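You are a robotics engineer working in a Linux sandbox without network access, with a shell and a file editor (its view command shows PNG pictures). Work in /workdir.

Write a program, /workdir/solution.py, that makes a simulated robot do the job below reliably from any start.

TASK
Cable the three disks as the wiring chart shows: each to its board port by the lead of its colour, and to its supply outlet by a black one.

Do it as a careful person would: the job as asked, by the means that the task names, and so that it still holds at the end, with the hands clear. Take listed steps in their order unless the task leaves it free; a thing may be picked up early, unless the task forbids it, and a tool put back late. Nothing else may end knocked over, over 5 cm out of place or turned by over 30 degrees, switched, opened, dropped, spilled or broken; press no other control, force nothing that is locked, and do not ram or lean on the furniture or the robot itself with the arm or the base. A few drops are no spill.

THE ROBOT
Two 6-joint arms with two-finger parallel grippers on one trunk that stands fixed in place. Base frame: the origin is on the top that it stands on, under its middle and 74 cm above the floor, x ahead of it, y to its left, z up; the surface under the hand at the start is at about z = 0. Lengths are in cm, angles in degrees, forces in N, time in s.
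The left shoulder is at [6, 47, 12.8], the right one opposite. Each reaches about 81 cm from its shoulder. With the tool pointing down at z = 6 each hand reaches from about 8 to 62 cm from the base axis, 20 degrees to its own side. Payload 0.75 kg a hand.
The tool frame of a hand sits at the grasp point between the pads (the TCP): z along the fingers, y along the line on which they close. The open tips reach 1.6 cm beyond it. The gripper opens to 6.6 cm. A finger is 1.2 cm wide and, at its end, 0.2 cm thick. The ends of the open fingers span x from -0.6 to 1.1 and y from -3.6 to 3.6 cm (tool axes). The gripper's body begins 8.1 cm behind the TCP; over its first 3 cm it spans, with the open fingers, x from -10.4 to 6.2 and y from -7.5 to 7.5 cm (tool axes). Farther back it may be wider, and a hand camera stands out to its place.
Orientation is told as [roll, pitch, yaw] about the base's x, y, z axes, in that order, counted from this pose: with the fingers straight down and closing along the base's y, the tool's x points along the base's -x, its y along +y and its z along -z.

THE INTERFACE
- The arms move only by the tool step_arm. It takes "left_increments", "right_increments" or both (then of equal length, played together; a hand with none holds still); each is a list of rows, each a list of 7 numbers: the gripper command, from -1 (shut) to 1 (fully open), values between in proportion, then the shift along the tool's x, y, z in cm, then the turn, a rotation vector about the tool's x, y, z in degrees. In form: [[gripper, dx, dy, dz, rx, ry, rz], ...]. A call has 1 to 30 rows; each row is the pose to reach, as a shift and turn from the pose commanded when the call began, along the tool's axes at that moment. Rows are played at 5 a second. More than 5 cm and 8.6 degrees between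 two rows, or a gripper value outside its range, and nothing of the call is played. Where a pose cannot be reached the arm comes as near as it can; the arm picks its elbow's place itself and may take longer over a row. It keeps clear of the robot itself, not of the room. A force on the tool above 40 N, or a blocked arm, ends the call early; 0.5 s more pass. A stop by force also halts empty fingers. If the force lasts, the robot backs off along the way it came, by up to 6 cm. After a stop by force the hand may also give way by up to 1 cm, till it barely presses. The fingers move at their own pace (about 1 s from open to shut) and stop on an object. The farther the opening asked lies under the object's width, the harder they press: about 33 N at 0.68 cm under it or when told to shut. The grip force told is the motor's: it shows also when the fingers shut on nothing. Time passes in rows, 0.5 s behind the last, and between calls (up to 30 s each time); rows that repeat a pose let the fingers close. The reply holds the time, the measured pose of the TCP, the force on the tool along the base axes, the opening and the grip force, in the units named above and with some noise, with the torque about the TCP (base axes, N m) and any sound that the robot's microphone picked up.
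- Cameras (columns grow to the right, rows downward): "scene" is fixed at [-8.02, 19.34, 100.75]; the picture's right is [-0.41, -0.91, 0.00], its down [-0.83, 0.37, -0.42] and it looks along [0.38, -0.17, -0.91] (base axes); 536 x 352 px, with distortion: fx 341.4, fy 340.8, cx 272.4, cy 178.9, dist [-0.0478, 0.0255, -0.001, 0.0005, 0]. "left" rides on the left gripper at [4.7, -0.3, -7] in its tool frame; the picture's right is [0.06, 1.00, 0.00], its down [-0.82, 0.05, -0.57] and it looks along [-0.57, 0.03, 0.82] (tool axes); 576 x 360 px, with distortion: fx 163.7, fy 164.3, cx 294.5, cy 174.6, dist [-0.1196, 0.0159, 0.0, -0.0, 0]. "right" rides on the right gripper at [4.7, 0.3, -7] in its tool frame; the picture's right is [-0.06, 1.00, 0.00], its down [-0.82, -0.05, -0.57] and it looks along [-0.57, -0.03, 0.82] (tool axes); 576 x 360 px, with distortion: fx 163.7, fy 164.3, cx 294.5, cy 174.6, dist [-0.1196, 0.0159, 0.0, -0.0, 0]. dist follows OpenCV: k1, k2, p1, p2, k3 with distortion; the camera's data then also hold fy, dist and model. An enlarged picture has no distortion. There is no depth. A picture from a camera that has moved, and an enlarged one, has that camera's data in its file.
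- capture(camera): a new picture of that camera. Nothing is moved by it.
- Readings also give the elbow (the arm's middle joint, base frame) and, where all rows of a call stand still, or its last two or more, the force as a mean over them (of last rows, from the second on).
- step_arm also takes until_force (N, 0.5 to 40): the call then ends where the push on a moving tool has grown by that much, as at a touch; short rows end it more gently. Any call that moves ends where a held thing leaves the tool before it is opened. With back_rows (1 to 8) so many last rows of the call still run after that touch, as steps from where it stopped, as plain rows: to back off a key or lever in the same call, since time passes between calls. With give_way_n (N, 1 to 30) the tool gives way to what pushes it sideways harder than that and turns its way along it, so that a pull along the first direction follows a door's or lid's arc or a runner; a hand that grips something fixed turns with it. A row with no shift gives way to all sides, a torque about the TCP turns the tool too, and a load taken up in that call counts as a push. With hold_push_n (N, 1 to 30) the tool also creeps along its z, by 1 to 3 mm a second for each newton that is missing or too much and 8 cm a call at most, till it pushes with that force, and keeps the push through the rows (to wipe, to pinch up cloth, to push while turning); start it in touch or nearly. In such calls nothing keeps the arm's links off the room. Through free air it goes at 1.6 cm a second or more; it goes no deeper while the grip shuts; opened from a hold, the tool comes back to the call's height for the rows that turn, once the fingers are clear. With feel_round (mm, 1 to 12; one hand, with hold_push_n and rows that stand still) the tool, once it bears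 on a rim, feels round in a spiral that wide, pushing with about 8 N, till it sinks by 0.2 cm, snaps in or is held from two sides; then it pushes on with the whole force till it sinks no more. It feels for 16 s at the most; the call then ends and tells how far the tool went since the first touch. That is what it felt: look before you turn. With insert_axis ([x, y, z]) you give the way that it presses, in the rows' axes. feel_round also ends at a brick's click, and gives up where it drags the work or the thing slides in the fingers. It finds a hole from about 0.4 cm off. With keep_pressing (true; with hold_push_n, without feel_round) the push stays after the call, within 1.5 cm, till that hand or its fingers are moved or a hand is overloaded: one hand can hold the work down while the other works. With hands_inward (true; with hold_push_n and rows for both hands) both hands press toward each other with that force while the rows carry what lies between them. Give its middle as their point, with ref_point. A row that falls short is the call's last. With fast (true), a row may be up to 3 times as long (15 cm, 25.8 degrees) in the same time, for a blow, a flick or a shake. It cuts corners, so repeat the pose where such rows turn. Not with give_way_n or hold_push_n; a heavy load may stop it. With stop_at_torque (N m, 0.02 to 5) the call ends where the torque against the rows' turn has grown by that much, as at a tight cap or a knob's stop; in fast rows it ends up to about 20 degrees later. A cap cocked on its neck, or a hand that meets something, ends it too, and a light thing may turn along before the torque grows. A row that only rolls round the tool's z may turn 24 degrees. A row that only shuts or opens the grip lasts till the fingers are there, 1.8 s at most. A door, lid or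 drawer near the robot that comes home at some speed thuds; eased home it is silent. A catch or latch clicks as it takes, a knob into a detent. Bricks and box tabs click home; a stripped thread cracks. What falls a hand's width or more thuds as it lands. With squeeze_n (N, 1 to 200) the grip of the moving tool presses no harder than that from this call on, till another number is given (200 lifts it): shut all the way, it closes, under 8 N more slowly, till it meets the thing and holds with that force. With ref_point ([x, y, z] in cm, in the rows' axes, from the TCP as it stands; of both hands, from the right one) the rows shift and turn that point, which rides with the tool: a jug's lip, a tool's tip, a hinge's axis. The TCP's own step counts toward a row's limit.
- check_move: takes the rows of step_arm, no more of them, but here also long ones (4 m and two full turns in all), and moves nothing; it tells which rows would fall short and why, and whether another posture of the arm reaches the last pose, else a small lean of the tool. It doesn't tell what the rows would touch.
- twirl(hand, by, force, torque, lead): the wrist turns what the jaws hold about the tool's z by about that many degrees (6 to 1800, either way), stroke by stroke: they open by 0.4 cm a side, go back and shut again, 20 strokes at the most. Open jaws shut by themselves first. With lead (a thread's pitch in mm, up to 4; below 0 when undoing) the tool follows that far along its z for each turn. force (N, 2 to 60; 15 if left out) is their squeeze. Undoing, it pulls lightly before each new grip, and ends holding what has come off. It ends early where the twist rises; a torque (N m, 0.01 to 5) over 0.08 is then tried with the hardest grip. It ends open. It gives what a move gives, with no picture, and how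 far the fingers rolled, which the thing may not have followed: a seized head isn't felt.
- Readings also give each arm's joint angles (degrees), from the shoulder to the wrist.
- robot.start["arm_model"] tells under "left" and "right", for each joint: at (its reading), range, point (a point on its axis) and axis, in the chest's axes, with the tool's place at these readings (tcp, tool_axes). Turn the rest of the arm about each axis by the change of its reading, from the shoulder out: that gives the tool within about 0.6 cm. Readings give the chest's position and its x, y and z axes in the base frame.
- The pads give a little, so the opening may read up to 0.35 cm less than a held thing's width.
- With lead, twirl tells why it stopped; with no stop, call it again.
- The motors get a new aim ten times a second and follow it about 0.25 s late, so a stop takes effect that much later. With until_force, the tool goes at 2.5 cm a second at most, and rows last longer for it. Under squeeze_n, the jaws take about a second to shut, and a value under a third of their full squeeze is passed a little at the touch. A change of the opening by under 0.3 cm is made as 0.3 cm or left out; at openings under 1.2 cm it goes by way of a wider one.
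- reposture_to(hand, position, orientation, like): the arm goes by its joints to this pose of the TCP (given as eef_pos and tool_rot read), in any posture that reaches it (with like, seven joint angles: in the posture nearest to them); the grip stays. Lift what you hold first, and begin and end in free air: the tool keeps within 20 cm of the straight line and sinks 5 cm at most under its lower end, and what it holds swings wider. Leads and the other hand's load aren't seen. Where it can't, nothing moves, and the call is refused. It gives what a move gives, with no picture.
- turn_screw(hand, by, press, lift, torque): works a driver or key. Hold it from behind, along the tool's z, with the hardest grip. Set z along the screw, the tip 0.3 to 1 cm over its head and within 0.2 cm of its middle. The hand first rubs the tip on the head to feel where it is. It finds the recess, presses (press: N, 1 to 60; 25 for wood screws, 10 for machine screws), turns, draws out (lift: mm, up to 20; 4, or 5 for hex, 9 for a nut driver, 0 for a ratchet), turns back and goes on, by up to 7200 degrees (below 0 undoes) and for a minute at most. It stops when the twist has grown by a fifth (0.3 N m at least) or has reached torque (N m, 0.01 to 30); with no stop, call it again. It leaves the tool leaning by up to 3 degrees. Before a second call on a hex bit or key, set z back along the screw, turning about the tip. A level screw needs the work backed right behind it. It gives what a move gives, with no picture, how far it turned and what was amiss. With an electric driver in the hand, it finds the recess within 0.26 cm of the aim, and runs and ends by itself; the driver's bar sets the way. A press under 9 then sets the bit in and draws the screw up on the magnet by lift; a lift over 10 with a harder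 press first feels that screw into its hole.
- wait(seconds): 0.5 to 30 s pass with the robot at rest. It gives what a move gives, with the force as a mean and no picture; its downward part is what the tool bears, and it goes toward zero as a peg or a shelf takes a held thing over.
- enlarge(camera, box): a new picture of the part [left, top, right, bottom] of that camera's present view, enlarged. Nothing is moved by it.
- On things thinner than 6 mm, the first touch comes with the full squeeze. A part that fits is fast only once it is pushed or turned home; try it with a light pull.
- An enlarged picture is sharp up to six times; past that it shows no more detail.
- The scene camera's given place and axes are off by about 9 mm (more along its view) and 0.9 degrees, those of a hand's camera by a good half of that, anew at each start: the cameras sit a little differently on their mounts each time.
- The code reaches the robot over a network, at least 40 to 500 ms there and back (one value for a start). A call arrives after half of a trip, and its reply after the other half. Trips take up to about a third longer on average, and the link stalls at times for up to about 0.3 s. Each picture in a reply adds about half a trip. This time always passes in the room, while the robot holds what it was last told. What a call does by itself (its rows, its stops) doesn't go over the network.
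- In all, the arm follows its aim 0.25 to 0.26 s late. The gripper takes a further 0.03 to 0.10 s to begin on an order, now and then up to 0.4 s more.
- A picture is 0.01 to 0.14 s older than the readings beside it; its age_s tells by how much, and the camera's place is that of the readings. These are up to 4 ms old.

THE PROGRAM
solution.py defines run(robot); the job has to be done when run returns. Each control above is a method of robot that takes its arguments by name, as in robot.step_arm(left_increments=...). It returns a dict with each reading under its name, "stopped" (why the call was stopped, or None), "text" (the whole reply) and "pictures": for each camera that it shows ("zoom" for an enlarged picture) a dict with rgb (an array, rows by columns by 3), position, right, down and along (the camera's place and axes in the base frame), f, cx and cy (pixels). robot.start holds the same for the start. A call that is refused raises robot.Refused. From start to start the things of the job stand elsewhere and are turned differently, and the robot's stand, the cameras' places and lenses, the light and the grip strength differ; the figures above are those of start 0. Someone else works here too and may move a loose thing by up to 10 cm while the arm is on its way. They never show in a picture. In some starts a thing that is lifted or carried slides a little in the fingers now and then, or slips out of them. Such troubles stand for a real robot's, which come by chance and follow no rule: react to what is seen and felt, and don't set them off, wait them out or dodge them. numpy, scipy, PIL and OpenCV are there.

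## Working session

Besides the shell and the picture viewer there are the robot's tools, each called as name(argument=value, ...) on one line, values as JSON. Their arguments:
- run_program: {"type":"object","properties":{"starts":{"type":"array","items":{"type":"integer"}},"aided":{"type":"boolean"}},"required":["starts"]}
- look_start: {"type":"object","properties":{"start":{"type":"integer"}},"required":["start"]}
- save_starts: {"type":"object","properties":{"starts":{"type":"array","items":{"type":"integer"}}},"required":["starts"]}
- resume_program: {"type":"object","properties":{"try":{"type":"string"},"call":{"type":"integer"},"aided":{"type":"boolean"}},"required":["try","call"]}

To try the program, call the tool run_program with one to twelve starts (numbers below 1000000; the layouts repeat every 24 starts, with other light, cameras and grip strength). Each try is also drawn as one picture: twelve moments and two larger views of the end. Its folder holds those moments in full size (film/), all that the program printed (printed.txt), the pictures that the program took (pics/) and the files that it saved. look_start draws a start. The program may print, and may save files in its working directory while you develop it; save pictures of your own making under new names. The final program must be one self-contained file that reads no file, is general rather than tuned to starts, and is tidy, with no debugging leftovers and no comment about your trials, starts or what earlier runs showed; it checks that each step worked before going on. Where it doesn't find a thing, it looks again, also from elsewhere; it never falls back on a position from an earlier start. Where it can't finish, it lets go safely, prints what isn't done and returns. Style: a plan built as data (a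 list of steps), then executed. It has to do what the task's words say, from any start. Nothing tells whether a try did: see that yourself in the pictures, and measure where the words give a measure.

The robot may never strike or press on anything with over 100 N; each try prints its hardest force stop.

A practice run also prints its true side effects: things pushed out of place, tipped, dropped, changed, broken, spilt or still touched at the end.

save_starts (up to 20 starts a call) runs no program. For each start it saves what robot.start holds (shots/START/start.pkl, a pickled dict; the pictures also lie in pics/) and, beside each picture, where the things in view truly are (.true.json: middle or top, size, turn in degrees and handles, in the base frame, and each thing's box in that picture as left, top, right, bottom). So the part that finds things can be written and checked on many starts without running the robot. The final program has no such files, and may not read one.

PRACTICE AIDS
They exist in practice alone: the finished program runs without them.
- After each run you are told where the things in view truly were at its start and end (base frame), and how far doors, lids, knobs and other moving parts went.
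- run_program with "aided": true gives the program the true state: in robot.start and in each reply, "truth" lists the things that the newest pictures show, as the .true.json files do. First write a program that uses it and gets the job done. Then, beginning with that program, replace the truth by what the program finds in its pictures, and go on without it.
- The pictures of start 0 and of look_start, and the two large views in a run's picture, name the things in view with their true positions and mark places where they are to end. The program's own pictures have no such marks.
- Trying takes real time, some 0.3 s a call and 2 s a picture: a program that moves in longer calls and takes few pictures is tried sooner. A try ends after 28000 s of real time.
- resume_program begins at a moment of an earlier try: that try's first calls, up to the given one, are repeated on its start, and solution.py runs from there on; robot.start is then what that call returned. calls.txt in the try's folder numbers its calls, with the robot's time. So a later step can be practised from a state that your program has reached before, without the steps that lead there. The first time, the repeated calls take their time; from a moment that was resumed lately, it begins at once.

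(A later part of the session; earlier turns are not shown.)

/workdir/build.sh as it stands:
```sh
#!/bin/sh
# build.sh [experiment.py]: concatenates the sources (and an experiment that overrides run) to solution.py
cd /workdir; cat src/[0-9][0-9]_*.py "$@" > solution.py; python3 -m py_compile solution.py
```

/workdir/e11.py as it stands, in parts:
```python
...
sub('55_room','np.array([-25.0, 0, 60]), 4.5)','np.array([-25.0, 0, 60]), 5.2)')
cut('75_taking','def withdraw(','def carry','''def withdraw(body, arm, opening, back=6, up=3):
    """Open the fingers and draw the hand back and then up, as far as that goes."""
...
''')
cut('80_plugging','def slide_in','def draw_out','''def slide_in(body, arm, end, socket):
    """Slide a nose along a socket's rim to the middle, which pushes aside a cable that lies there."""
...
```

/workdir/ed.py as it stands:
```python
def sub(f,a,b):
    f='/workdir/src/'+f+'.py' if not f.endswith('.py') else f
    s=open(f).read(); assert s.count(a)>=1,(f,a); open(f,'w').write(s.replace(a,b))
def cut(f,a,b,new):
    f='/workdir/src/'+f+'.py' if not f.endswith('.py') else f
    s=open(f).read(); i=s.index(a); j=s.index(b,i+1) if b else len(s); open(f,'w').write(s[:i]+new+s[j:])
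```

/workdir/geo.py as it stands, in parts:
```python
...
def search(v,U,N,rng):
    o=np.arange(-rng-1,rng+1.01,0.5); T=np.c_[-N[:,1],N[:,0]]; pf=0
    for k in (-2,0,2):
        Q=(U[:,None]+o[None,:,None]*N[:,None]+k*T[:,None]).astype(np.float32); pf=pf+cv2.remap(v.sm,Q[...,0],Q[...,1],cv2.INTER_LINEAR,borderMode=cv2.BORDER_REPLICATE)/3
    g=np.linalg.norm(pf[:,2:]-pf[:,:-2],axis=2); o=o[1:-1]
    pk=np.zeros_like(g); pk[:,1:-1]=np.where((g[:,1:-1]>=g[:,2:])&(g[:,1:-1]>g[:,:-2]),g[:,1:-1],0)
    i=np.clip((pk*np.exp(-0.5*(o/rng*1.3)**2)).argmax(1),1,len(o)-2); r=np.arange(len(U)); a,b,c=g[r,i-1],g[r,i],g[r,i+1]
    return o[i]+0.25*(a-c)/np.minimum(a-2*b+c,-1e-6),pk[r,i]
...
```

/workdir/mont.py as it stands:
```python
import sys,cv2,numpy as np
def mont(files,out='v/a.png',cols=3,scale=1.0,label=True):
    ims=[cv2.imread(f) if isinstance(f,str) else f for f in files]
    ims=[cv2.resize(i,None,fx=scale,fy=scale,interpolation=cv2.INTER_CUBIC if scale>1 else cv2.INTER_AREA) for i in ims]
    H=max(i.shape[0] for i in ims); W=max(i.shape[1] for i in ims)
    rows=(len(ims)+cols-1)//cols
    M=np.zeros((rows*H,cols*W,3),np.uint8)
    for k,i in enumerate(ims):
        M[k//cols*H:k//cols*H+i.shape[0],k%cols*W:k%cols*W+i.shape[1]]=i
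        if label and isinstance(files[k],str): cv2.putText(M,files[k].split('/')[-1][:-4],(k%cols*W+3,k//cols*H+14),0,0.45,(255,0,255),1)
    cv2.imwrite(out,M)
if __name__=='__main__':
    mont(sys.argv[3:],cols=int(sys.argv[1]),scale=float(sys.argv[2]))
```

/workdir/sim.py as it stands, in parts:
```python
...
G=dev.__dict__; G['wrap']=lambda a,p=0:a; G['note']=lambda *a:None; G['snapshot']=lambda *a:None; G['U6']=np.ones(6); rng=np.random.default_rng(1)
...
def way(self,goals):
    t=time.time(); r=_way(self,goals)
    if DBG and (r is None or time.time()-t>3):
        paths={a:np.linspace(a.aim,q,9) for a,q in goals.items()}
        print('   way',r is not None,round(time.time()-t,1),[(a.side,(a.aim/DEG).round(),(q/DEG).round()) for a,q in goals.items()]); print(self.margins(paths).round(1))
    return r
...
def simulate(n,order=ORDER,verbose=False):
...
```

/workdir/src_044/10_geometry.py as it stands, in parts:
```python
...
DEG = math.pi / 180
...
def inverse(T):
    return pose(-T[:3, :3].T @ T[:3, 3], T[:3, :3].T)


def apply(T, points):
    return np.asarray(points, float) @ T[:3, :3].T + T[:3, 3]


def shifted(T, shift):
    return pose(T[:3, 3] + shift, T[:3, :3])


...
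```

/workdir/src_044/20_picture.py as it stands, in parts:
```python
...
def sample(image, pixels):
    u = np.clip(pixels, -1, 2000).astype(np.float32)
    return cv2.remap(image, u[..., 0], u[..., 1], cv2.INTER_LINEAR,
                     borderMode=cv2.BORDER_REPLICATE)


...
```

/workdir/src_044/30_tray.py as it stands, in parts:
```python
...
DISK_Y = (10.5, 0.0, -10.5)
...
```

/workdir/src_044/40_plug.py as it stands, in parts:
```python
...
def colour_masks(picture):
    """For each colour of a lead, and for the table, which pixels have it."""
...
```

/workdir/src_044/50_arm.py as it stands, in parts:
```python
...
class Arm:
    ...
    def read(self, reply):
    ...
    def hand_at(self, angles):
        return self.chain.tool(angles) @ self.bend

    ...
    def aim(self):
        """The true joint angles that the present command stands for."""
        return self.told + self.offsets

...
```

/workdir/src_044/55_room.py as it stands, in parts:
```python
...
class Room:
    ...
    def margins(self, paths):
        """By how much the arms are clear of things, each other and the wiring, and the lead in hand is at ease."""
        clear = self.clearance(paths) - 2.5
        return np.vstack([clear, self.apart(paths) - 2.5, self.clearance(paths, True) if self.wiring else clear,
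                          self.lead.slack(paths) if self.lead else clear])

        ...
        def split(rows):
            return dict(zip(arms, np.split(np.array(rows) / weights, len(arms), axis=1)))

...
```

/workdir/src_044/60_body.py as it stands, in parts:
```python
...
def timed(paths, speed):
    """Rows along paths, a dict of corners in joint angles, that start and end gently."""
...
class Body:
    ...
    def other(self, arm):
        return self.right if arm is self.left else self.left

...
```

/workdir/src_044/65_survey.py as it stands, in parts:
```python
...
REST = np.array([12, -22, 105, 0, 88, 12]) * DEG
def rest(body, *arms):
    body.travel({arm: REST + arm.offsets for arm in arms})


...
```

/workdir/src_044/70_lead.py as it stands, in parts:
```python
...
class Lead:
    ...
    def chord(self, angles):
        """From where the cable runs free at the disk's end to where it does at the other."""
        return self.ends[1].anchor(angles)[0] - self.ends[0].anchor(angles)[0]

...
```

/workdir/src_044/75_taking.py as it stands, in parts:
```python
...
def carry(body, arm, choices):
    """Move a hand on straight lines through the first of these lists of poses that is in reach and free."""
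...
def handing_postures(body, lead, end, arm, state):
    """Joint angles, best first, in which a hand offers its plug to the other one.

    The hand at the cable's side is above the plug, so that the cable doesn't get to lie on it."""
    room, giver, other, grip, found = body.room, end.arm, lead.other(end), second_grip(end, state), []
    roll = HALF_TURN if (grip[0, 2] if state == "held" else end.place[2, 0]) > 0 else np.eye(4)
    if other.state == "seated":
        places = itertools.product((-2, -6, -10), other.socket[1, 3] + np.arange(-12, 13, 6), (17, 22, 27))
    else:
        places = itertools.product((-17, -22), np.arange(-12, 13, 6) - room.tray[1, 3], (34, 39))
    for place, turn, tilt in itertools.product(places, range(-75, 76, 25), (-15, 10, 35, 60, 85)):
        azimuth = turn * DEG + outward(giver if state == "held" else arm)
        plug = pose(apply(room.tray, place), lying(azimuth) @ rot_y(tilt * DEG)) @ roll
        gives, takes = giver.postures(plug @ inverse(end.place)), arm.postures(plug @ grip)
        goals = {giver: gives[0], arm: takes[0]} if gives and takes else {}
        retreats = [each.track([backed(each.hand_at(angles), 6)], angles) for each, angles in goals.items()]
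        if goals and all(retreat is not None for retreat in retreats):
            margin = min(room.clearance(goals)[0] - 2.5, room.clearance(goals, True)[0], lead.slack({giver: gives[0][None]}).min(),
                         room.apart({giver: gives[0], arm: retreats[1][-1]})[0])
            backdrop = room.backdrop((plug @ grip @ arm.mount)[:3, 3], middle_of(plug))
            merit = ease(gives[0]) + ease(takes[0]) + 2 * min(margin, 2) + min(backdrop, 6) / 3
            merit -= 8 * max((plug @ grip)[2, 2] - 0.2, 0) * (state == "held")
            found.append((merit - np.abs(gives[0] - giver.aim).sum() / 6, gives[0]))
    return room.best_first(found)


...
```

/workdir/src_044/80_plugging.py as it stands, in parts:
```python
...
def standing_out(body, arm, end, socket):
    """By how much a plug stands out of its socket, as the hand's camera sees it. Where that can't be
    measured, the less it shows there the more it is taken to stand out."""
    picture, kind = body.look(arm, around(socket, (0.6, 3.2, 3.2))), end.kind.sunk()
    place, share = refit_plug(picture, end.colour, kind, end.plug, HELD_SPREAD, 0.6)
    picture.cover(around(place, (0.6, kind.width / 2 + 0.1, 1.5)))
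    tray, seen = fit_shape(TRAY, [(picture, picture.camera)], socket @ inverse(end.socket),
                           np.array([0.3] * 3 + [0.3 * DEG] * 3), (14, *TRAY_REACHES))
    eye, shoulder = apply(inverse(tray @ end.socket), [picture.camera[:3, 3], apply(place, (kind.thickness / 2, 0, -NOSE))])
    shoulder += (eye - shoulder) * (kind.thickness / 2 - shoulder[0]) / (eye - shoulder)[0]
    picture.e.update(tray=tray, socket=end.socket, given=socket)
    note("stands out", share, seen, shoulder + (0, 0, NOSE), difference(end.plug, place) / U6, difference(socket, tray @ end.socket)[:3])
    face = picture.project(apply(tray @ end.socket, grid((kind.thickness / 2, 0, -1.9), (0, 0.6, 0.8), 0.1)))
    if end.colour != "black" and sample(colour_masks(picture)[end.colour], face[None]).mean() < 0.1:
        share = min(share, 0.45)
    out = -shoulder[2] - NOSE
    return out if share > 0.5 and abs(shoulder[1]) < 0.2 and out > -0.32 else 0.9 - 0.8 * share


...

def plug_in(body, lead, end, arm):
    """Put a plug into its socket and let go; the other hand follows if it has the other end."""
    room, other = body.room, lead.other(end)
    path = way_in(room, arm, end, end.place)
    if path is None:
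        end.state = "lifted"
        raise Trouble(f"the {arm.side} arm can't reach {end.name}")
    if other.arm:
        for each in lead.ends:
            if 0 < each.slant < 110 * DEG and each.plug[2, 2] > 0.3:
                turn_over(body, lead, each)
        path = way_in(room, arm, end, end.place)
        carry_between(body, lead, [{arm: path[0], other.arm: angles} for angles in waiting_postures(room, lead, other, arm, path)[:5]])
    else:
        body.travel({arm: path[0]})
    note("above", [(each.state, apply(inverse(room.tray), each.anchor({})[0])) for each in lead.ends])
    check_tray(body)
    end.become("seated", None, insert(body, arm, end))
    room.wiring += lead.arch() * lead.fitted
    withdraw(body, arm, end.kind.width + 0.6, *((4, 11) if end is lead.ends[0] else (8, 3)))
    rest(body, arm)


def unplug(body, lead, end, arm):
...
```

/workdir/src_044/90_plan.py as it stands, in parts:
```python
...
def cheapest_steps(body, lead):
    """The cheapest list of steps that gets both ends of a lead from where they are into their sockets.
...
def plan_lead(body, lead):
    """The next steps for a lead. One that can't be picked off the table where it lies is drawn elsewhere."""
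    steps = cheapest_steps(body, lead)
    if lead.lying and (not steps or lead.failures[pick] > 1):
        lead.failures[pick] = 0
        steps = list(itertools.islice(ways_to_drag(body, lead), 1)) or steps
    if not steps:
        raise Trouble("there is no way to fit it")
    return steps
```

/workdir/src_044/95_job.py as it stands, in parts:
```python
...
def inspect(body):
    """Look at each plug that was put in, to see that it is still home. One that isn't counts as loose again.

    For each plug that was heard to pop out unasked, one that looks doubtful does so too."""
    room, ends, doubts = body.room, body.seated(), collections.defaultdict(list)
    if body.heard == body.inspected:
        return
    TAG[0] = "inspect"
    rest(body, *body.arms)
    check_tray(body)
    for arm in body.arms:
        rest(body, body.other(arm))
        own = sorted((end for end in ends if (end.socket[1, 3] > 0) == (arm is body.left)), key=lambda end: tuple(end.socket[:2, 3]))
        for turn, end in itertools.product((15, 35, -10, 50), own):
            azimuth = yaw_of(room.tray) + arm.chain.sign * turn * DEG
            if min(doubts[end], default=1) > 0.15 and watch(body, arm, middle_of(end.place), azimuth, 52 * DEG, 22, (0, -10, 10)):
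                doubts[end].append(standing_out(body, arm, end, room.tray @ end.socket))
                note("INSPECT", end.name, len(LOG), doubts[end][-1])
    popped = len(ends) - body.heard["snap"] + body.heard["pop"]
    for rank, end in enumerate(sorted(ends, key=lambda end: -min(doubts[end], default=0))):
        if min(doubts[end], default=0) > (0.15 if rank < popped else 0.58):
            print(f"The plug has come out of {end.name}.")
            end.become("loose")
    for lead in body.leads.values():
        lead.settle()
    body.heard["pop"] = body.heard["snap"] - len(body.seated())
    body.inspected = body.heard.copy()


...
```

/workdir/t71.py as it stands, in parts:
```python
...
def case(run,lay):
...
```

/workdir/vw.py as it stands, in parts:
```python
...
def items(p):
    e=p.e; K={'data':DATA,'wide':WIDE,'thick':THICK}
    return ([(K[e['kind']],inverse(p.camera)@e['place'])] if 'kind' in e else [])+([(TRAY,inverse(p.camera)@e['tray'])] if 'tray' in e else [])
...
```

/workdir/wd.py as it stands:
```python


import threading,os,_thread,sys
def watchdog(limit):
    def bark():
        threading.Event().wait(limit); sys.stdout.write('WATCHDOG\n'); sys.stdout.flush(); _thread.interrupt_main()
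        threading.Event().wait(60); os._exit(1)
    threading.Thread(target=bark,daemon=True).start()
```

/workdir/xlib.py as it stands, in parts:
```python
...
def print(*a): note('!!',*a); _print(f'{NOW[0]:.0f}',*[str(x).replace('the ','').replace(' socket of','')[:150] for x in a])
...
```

View /workdir/v/a.png

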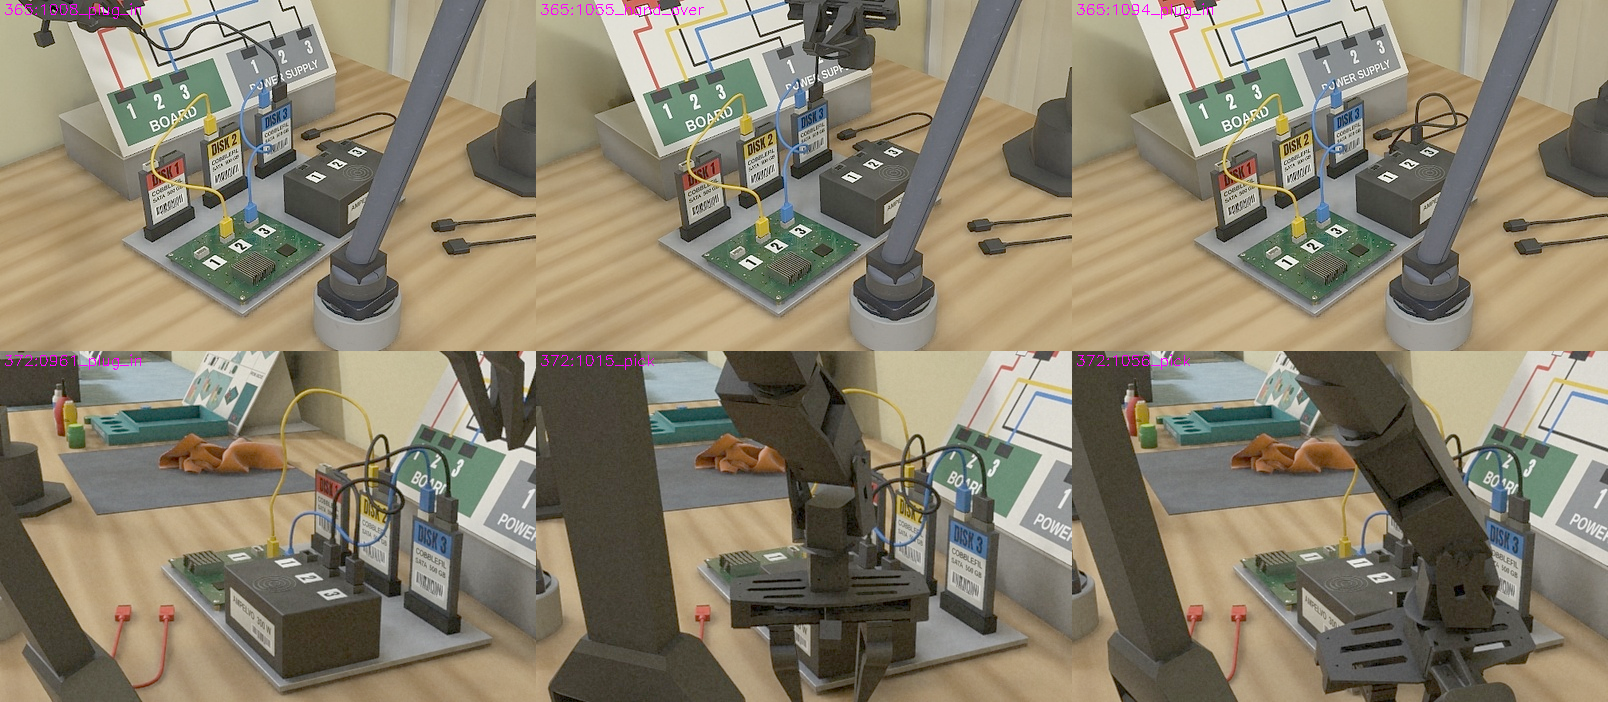

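```bash
cd /workdir && for r in runs/03[4-7]_start* runs/04*_start*; do awk -v r=$r '/ (PLUG_IN|HAND_OVER|TAKE|PICK|UNPLUG|LET_GO|DRAG) /{p2=p1;p1=$0} /heard: pop|tray has been moved/{print r, substr(p2,1,50), "|", substr(p1,1,50), "|", substr($0,1,60)}' $r/notes.txt 2>/dev/null; done | sed 's/runs.//; s/the //g' | cut -c1-200; cat > t72.py <<'E'
import dev
from dev import *
import pickle
np.set_printoptions(precision=1,suppress=True,linewidth=200)
class R_: pass
for run in sorted(glob.glob('runs/044_start*')):
    D=pickle.load(open(run+'/log.pkl','rb')); tray=D['layout'][0]; Ti=inverse(tray)
    notes=open(run+'/notes.txt').read().split('\n'); prev=''
    for i,l in enumerate(notes):
        if re.search(' (PLUG_IN|HAND_OVER|TAKE|PICK) ',l):
            if 'HAND_OVER' in l and 'PLUG_IN' in prev and 'disk' in prev:
                h=[m for m in notes[i:i+8] if 'handing' in m]
                if not h: continue
                v=[np.array(x.split(),float) for x in re.findall(r'\[([^\]]*)\]',h[0])]
                d=int(re.search(r'disk (\d)',prev)[1]); y=DISK_Y[d-1]+(1.8 if 'data' in prev else -1.4)
                a=np.array([8.9,y,17.4]); m=apply(Ti,v[0]); n=Ti[:3,:3]@v[1]; b=m-n*4.6
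                print(run[9:],l.split()[2][0],d,'data' if 'data' in prev else 'powr',m,n,'chord',b-a,round(np.linalg.norm(b-a),1))
            prev=l
E
OMP_NUM_THREADS=1 python3 t72.py
```

```text
034_start13 1539/727/180 PLUG_IN right board port 1 180 t=1539 | 1610/769/195 UNPLUG right data socket of disk  | 1620/772/196 !! yellow lead from data socket of disk
037_start135 920/405/98 PLUG_IN right power socket of disk  | 977/428/100 PLUG_IN left supply outlet 2 100 t=977 | 1012/446/102 !! heard: pop plug_in
037_start143 2166/832/197 TAKE left data socket of disk 1 1 | 2206/850/203 PLUG_IN left data socket of disk  | 2275/871/207 !! heard: pop inspect
043_start243 298/166/52 LET_GO left board port 2 52 t=298 real= | 307/170/52 UNPLUG right data socket of disk 2  | 325/180/53 !! heard: pop unplug
043_start256 515/274/75 LET_GO left board port 1 75 t=515 real= | 534/280/75 UNPLUG right data socket of disk 1  | 556/292/76 !! heard: pop unplug
044_start365 1008/453/103 HAND_OVER right supply outlet 3 103 t | 1055/471/108 PLUG_IN right supply outlet 3 108 t=1 | 1060/472/108 !! heard: pop plug_in
044_start374 1110/494/103 TAKE left power socket of disk 1  | 1152/513/109 PLUG_IN left power socket of disk | 1224/544/113 !! heard: pop plug_in
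044_start374 1152/513/109 PLUG_IN left power socket of disk | 1229/546/113 PLUG_IN right supply outlet 1 113 t=1 | 1236/549/113 !! black lead from power socket of disk
044_start381 1158/521/117 TAKE right supply outlet 1 117 t=1158 | 1191/540/124 PLUG_IN left power socket of disk | 1262/573/127 !! check_tray: tray has been moved
start360 r 3 powr [-8.8 -0.8 26.9] [-0.7  0.6  0.2] chord [-14.3   8.2   8.7] 18.6
start360 r 2 powr [-5.9  9.2 26.7] [0.  1.  0.2] chord [-14.9   6.1   8.4] 18.1
start363 r 3 powr [-8.7 -0.8 26.7] [-0.8  0.6  0.2] chord [-14.    8.4   8.5] 18.4
start363 r 2 powr [-6.5  9.5 21.1] [0.3 0.8 0.6] chord [-16.9   7.4   1. ] 18.4
start365 r 3 powr [-1.4 -0.9 25.8] [-0.3  0.8  0.6] chord [-9.   7.5  5.7] 13.1
start365 r 2 powr [-2.3  9.2 26.8] [0.1 1.  0.2] chord [-11.6   6.1   8.6] 15.7
start366 r 3 powr [-6.  -0.9 25.9] [-0.   0.8  0.6] chord [-14.9   7.2   5.9] 17.5
start366 l 1 data [-6.1  1.5 25.8] [ 0.  -0.8  0.6] chord [-15.1  -7.    5.9] 17.6
start370 r 3 powr [-8.8 -0.9 26.8] [-0.8  0.6  0.2] chord [-14.1   8.2   8.6] 18.5
start370 r 2 powr [-5.9  9.5 25.9] [-0.   0.8  0.6] chord [-14.7   7.2   5.9] 17.4
start371 r 3 powr [-6.1 -1.  25.8] [-0.   0.8  0.6] chord [-15.    7.2   5.7] 17.6
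start371 l 1 data [-9.4  7.1 20.9] [-0.3 -0.7  0.6] chord [-16.8  -1.8   0.8] 16.9
start372 r 3 powr [-8.7 -0.9 21.9] [-0.7  0.7  0.2] chord [-14.3   7.9   3.6] 16.8
start372 r 2 powr [-6.1  9.1 26.9] [0.1 1.  0.2] chord [-15.4   6.    8.7] 18.7
start374 r 3 powr [-9.5 -0.9 20.9] [-0.3  0.8  0.6] chord [-16.9   7.5   0.9] 18.5
start374 l 1 data [-4.4 13.1 26.1] [-0.4 -0.7  0.6] chord [-11.5   4.1   6.1] 13.6
start376 r 2 data [-6.2 12.5 26.6] [0.1 1.  0.2] chord [-15.7   6.2   8.3] 18.8
start376 r 3 data [-9.6  2.  21.4] [-0.3  0.9  0.2] chord [-17.1   6.4   3.2] 18.5
start376 r 3 powr [-9.7 -1.2 21.6] [-0.3  0.9 -0.2] chord [-17.2   6.5   5.3] 19.2
start376 r 2 powr [-6.1  9.2 21.3] [0.1 1.  0.2] chord [-15.7   6.1   3.1] 17.1
start376 r 1 powr [-6.4 19.8 26.5] [0.1 1.  0.2] chord [-16.    6.3   8.2] 19.0
start376 r 1 data [-2.8 23.9 25.6] [0.5 0.3 0.8] chord [-13.7  10.3   4.2] 17.7
start379 r 3 powr [-8.7 -0.8 26.7] [-0.8  0.6  0.2] chord [-14.    8.2   8.5] 18.4
start379 r 2 powr [-8.8  9.7 26.8] [-0.8  0.6  0.2] chord [-14.1   8.3   8.5] 18.4
start381 r 3 powr [-5.9 -1.1 25.9] [0.  0.8 0.6] chord [-14.9   7.1   5.8] 17.5
start381 r 2 powr [-6.5  9.7 21. ] [0.4 0.7 0.6] chord [-17.    7.8   0.9] 18.8
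start382 r 3 powr [-6.1 -1.  26. ] [0.1 0.8 0.6] chord [-15.6   7.4   5.7] 18.1
start382 r 2 powr [-6.7  3.7 21. ] [0.4 0.7 0.6] chord [-17.7   2.    0.9] 17.8
```

```bash
cd /workdir && cat > t73.py <<'E'
import glob,re,collections
for run in sorted(glob.glob('runs/044_start*')+glob.glob('runs/040_start*')):
    N=open(run+'/notes.txt').read().split('\n'); D=collections.defaultdict(list)
    for i,l in enumerate(N):
        if 'INSPECT' in l:
            name=re.search(r'INSPECT (.*?) \d+ [-\d.]+$',l)[1]; D[name].append((float(N[i-1].split()[3]),float(l.split()[-1])))
    print(run[5:],{k.replace('the ','').replace(' socket of disk',''):v for k,v in D.items() if len(v)>1 or v[0][0]<0.64})
E
python3 t73.py; grep -h -A1 "SCAN" runs/04[04]_start*/notes.txt runs/037_start*/notes.txt | grep -B1 -E "PICK|DRAG" | grep SCAN | python3 -c "
import sys,re
for l in sys.stdin:
    v=eval(l[l.index('['):])
    if v and min(p[2] for p in v)>0.1: print(l.split()[0],v)
"
```

```text
040_start240 {}
040_start241 {}
040_start242 {}
040_start243 {}
040_start245 {}
040_start249 {}
040_start250 {}
040_start255 {'data 2': [(0.59, -0.06)]}
040_start256 {}
040_start257 {}
040_start261 {}
040_start263 {}
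044_start360 {}
044_start363 {}
044_start365 {'power 3': [(0.36, 0.61), (0.51, 0.49), (0.39, 0.59), (0.56, -0.05)], 'power 2': [(0.5, 0.5), (0.66, -0.08)]}
044_start366 {}
044_start370 {}
044_start371 {}
044_start372 {'data 3': [(0.59, -0.03)]}
044_start374 {'power 1': [(0.41, 0.58), (0.62, 0.41), (0.47, 0.52), (0.53, -0.03)]}
044_start376 {}
044_start379 {}
044_start381 {'power 1': [(0.78, 0.3), (0.71, -0.06)], 'data 1': [(0.62, 0.01)]}
044_start382 {'data 1': [(0.95, 0.15), (0.76, 0.15), (0.89, 0.15), (0.8, -0.05)]}
1619/616/138 [('blat', 0.6, 0.3, 14.0, -8.0)]
1933/706/156 [('blat', 0.43, 0.53, 14.0, -8.0)]
2030/734/162 [('blat', 0.45, 0.29, 14.0, -8.0)]
2147/764/168 [('blat', 0.57, 0.24, 14.0, -8.0)]
997/456/104 [('blaw', 0.6, 0.71, 23.0, -30.0)]
1046/482/110 [('blat', 0.66, 0.32, 25.0, -31.0), ('blaw', 0.65, 0.37, 23.0, -31.0)]
1087/505/115 [('blat', 0.7, 0.27, 25.0, -31.0), ('blaw', 0.69, 0.29, 23.0, -30.0)]
739/333/82 [('blaw', 0.51, 0.66, 19.0, -23.0), ('blat', 0.64, 0.28, 21.0, -23.0)]
1055/462/104 [('blat', 0.53, 0.16, 21.0, -23.0), ('blaw', 0.57, 0.28, 19.0, -23.0)]
```

```bash
cd /workdir && cat > e12.py <<'E'
from ed import *
sub('80_plugging','''    if end.colour != "black" and sample(colour_masks(picture)[end.colour], face[None]).mean() < 0.1:
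        share = min(share, 0.45)
''','''    if share < 0.6 if end.colour == "black" else sample(colour_masks(picture)[end.colour], face[None]).mean() < 0.1:
        share = min(share, 0.45)
''')
sub('80_plugging','''def plug_in(body, lead, end, arm):''','''def stand_aside(body, arm):
    """Take a hand whose wrist is bent backward off to its own side, for it swings forward as the wrist comes round."""
    hand, R = arm.hand_at(arm.aim), body.room.tray[:3, :3]
    if arm.aim[4] < 0:
        carry(body, arm, ([shifted(hand, R @ (x, -arm.chain.sign * y, z))] for y in (16, 12, 8) for x, z in ((-3, 3), (0, 3), (0, 0))))


def plug_in(body, lead, end, arm):''')
sub('80_plugging','''*((4, 11) if end is lead.ends[0] else (8, 3)))
    rest(body, arm)''','''*((4, 11) if end is lead.ends[0] else (8, 3)))
    if other.arm:
        stand_aside(body, arm)
    rest(body, arm)''')
sub('75_taking','''            merit -= 8 * max((plug @ grip)[2, 2] - 0.2, 0) * (state == "held")
''','''            merit -= 8 * max((plug @ grip)[2, 2] - 0.2, 0) * (state == "held")
            if other.state == "seated":
                merit += min(np.linalg.norm(lead.chord({giver: gives[0]})), 17)
''')
sub('75_taking','''    The hand at the cable's side is above the plug, so that the cable doesn't get to lie on it."""''','''    The hand at the cable's side is above the plug, and a cable from a socket is stretched out, so
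    that it doesn't get to lie on that hand."""''')
sub('90_plan','''    """The next steps for a lead. One that can't be picked off the table where it lies is drawn elsewhere."""
    steps = cheapest_steps(body, lead)
    if lead.lying and (not steps or lead.failures[pick] > 1):''','''    """The next steps for a lead. One that can't well be picked off the table where it lies is drawn elsewhere."""
    steps = cheapest_steps(body, lead)
    if lead.lying and (not steps or lead.failures[pick] > 1 or (steps[0].details[0].crowding > 0.3 and body.room.doubt < 2)):''')
sub('95_job','''key=lambda end: -min(doubts[end], default=0))):
        if min(doubts[end], default=0) > (0.15 if rank < popped else 0.58):''','''key=lambda end: -sum(doubts[end]))):
        if (rank < popped and sum(doubts[end]) > 0.3) or min(doubts[end], default=0) > 0.58:''')
sub('95_job','''For each plug that was heard to pop out unasked, one that looks doubtful does so too.''','''For each plug that was heard to pop out unasked, the one that looks most doubtful does so too.''')
E
python3 e12.py && ./build.sh wd.py xlib.py && cat > t74.py <<'E'
from t71 import *
for run,lay in (('044_start374',14),('044_start381',21),('044_start360',0)):
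    body,lead=case(run,lay); room=body.room; L=body.left; Ti=inverse(room.tray)
    stand_aside(body,L)
    c=room.way({L:REST+L.offsets}); print((c[L]/DEG).round())
    rows=timed(c,3.2)[L]; m=room.margins({L:rows})
    for k in range(0,min(len(rows),30),3):
        H=Ti@L.hand_at(rows[k]); print(k,(rows[k]/DEG).round(),'tcp',H[:3,3],'z',H[:3,2].round(1),m[:,k])
E
export OMP_NUM_THREADS=1; python3 t74.py & cat > t75.py <<'E'
import sim
from sim import *
_h=G['handing_postures']
def h(body,lead,end,arm,state):
    r=_h(body,lead,end,arm,state)
    if lead.other(end).state=='seated': print(lead.name[4:],len(r),[(round(float(np.linalg.norm(lead.chord({end.arm:q}))),1),apply(inverse(body.room.tray),end.arm.hand_at(q)[:3,3]).round().tolist()) for q in r[:3]])
    return r
G['handing_postures']=h
for n in eval(sys.argv[1]): simulate(n,verbose=True)
E
python3 t75.py "(5,)"; wait
```

```text
[[  71.  -23.  110.  131.  -79. -102.]
 [  10.  -23.  105.    5.   87.    9.]]
0 [  70.  -23.  110.  130.  -78. -101.] tcp [ 2.5 24.8 31.3] z [ 0.8 -0.  -0.6] [10.1 21.7 12.6  9.  15.1]
3 [ 68. -23. 110. 126. -72. -97.] tcp [ 4.5 24.  33. ] z [ 0.8 -0.1 -0.5] [10.1 21.1 12.6  9.  14.5]
6 [ 65. -23. 110. 120. -64. -92.] tcp [ 6.7 23.  35.3] z [ 0.9 -0.1 -0.4] [10.1 20.3 12.6  9.  14.4]
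9 [ 62. -23. 110. 112. -54. -85.] tcp [ 9.  21.9 38.5] z [ 0.9 -0.2 -0.3] [10.1 19.4 12.6  9.  14.8]
12 [ 57. -23. 109. 102. -40. -76.] tcp [10.9 20.4 42.5] z [ 0.9 -0.3 -0.1] [10.1 18.7 12.6  9.  15.9]
15 [ 49. -23. 109.  87. -21. -63.] tcp [11.6 18.5 46.2] z [ 0.8 -0.5  0.1] [10.1 18.  12.6  9.  16.9]
18 [ 40. -23. 108.  68.   4. -46.] tcp [11.  16.9 46.1] z [ 0.7 -0.7  0.1] [10.1 16.3 12.6  9.  16.2]
21 [ 32. -23. 107.  51.  27. -31.] tcp [10.5 18.  41.4] z [ 0.5 -0.8 -0.2] [10.1 17.7 12.6  9.  13.5]
24 [ 26. -23. 107.  38.  44. -20.] tcp [10.3 21.6 36.3] z [ 0.5 -0.8 -0.5] [10.1 20.2 12.6  9.  13.5]
27 [ 21. -23. 106.  28.  57. -11.] tcp [ 9.9 26.  32.4] z [ 0.4 -0.6 -0.7] [10.1 23.7 12.6  9.  15.6]
[[ 77. -13. 102. 131. -81. -99.]
 [ 13. -22. 105.  -5.  89.  12.]]
0 [ 76. -13. 102. 129. -80. -97.] tcp [ 2.6 24.8 31.3] z [ 0.8 -0.  -0.6] [10.2 26.  12.7  9.  15.9]
3 [ 74. -13. 102. 125. -74. -94.] tcp [ 4.7 24.  33. ] z [ 0.8 -0.1 -0.5] [10.2 24.9 12.7  9.  15.6]
6 [ 71. -14. 102. 119. -66. -89.] tcp [ 7.  23.2 35.3] z [ 0.9 -0.1 -0.4] [10.2 24.2 12.7  9.  15.9]
9 [ 68. -14. 102. 111. -57. -83.] tcp [ 9.4 22.3 38.3] z [ 0.9 -0.2 -0.3] [10.2 23.5 12.7  9.  16.9]
12 [ 63. -15. 102. 101. -44. -74.] tcp [11.5 21.2 42.3] z [ 0.9 -0.4 -0.1] [10.2 23.3 12.7  9.  18.6]
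15 [ 56. -16. 103.  86. -25. -63.] tcp [12.6 19.9 46.1] z [ 0.8 -0.5  0.1] [10.2 22.7 12.7  9.  19.8]
18 [ 47. -17. 103.  67.  -1. -47.] tcp [12.1 19.  46.5] z [ 0.7 -0.7  0.1] [10.2 21.8 12.7  9.  20.6]
21 [ 39. -18. 104.  49.  22. -32.] tcp [11.7 20.6 42. ] z [ 0.6 -0.8 -0.2] [10.2 23.  12.7  9.  18.1]
24 [ 32. -19. 104.  35.  39. -21.] tcp [11.7 24.7 36.6] z [ 0.5 -0.8 -0.4] [10.2 27.1 12.7  9.  17.8]
27 [ 27. -20. 104.  24.  53. -12.] tcp [11.5 29.9 32.5] z [ 0.4 -0.6 -0.7] [10.1 31.  12.6  9.  20. ]
[[  61.  -10.   98.  134.  -70. -110.]
 [  13.  -22.  105.   -3.   90.   10.]]
0 [  61.  -10.   99.  133.  -68. -109.] tcp [ 2.5 25.  31.4] z [ 0.8 -0.  -0.6] [10.2 26.1 12.7  9.  16.2]
3 [  59.  -10.   99.  128.  -62. -104.] tcp [ 4.5 24.8 33.3] z [ 0.9 -0.1 -0.5] [10.2 25.6 12.7  9.  16.4]
6 [ 57. -11.  99. 121. -55. -99.] tcp [ 6.5 24.4 35.9] z [ 0.9 -0.1 -0.4] [10.2 25.3 12.7  9.  17.2]
9 [ 54. -12.  99. 113. -45. -91.] tcp [ 8.4 24.  39.2] z [ 0.9 -0.2 -0.2] [10.2 25.1 12.7  9.  18.7]
12 [ 50. -13. 100. 102. -32. -81.] tcp [ 9.7 23.1 43.1] z [ 0.9 -0.3 -0.1] [10.2 25.4 12.7  9.  20.6]
15 [ 44. -14. 101.  86. -13. -67.] tcp [ 9.5 21.8 46.3] z [ 0.9 -0.5  0.1] [10.2 24.6 12.7  9.  22.1]
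18 [ 37. -16. 101.  66.  10. -50.] tcp [ 7.7 20.9 45.4] z [ 0.7 -0.7  0. ] [10.2 23.8 12.7  9.  21. ]
21 [ 31. -17. 102.  49.  30. -35.] tcp [ 6.1 22.6 40.5] z [ 0.6 -0.8 -0.2] [10.2 25.6 12.7  9.  19. ]
24 [ 26. -18. 103.  35.  46. -23.] tcp [ 5.  26.5 35.5] z [ 0.5 -0.7 -0.5] [10.2 29.3 12.7  9.  19.2]
27 [ 22. -19. 103.  24.  58. -13.] tcp [ 3.9 31.3 31.7] z [ 0.4 -0.6 -0.7] [10.2 33.2 12.7  9.  21.5]
black lead from the power socket of disk 3 to supply outlet 3 364 [(18.0, [-6.0, 0.0, 27.0]), (18.8, [-10.0, 0.0, 22.0]), (17.0, [-6.0, 0.0, 22.0])]
black lead from the power socket of disk 2 to supply outlet 2 736 [(17.5, [-6.0, 5.0, 22.0]), (19.1, [-6.0, 11.0, 22.0]), (18.6, [-6.0, 5.0, 27.0])]
5 [23.03 -6.43] 32s rows 3174 singular 45
   yel2: pick-l1 take-r0 plug-r0 plug-l1
   blu3: pick-l1 take-r0 plug-r0 plug-l1
   bla3: pick-r1 hand-l1 take-r0 plug-r0 hand-r1 plug-r1
   bla2: pick-r1 hand-l1 take-r0 plug-r0 hand-r1 plug-r1
   bla1: pick-r1 take-l0[6s] plug-l0 plug-r1
   red1: pick-l0 take-r1 plug-l0 plug-r1
```

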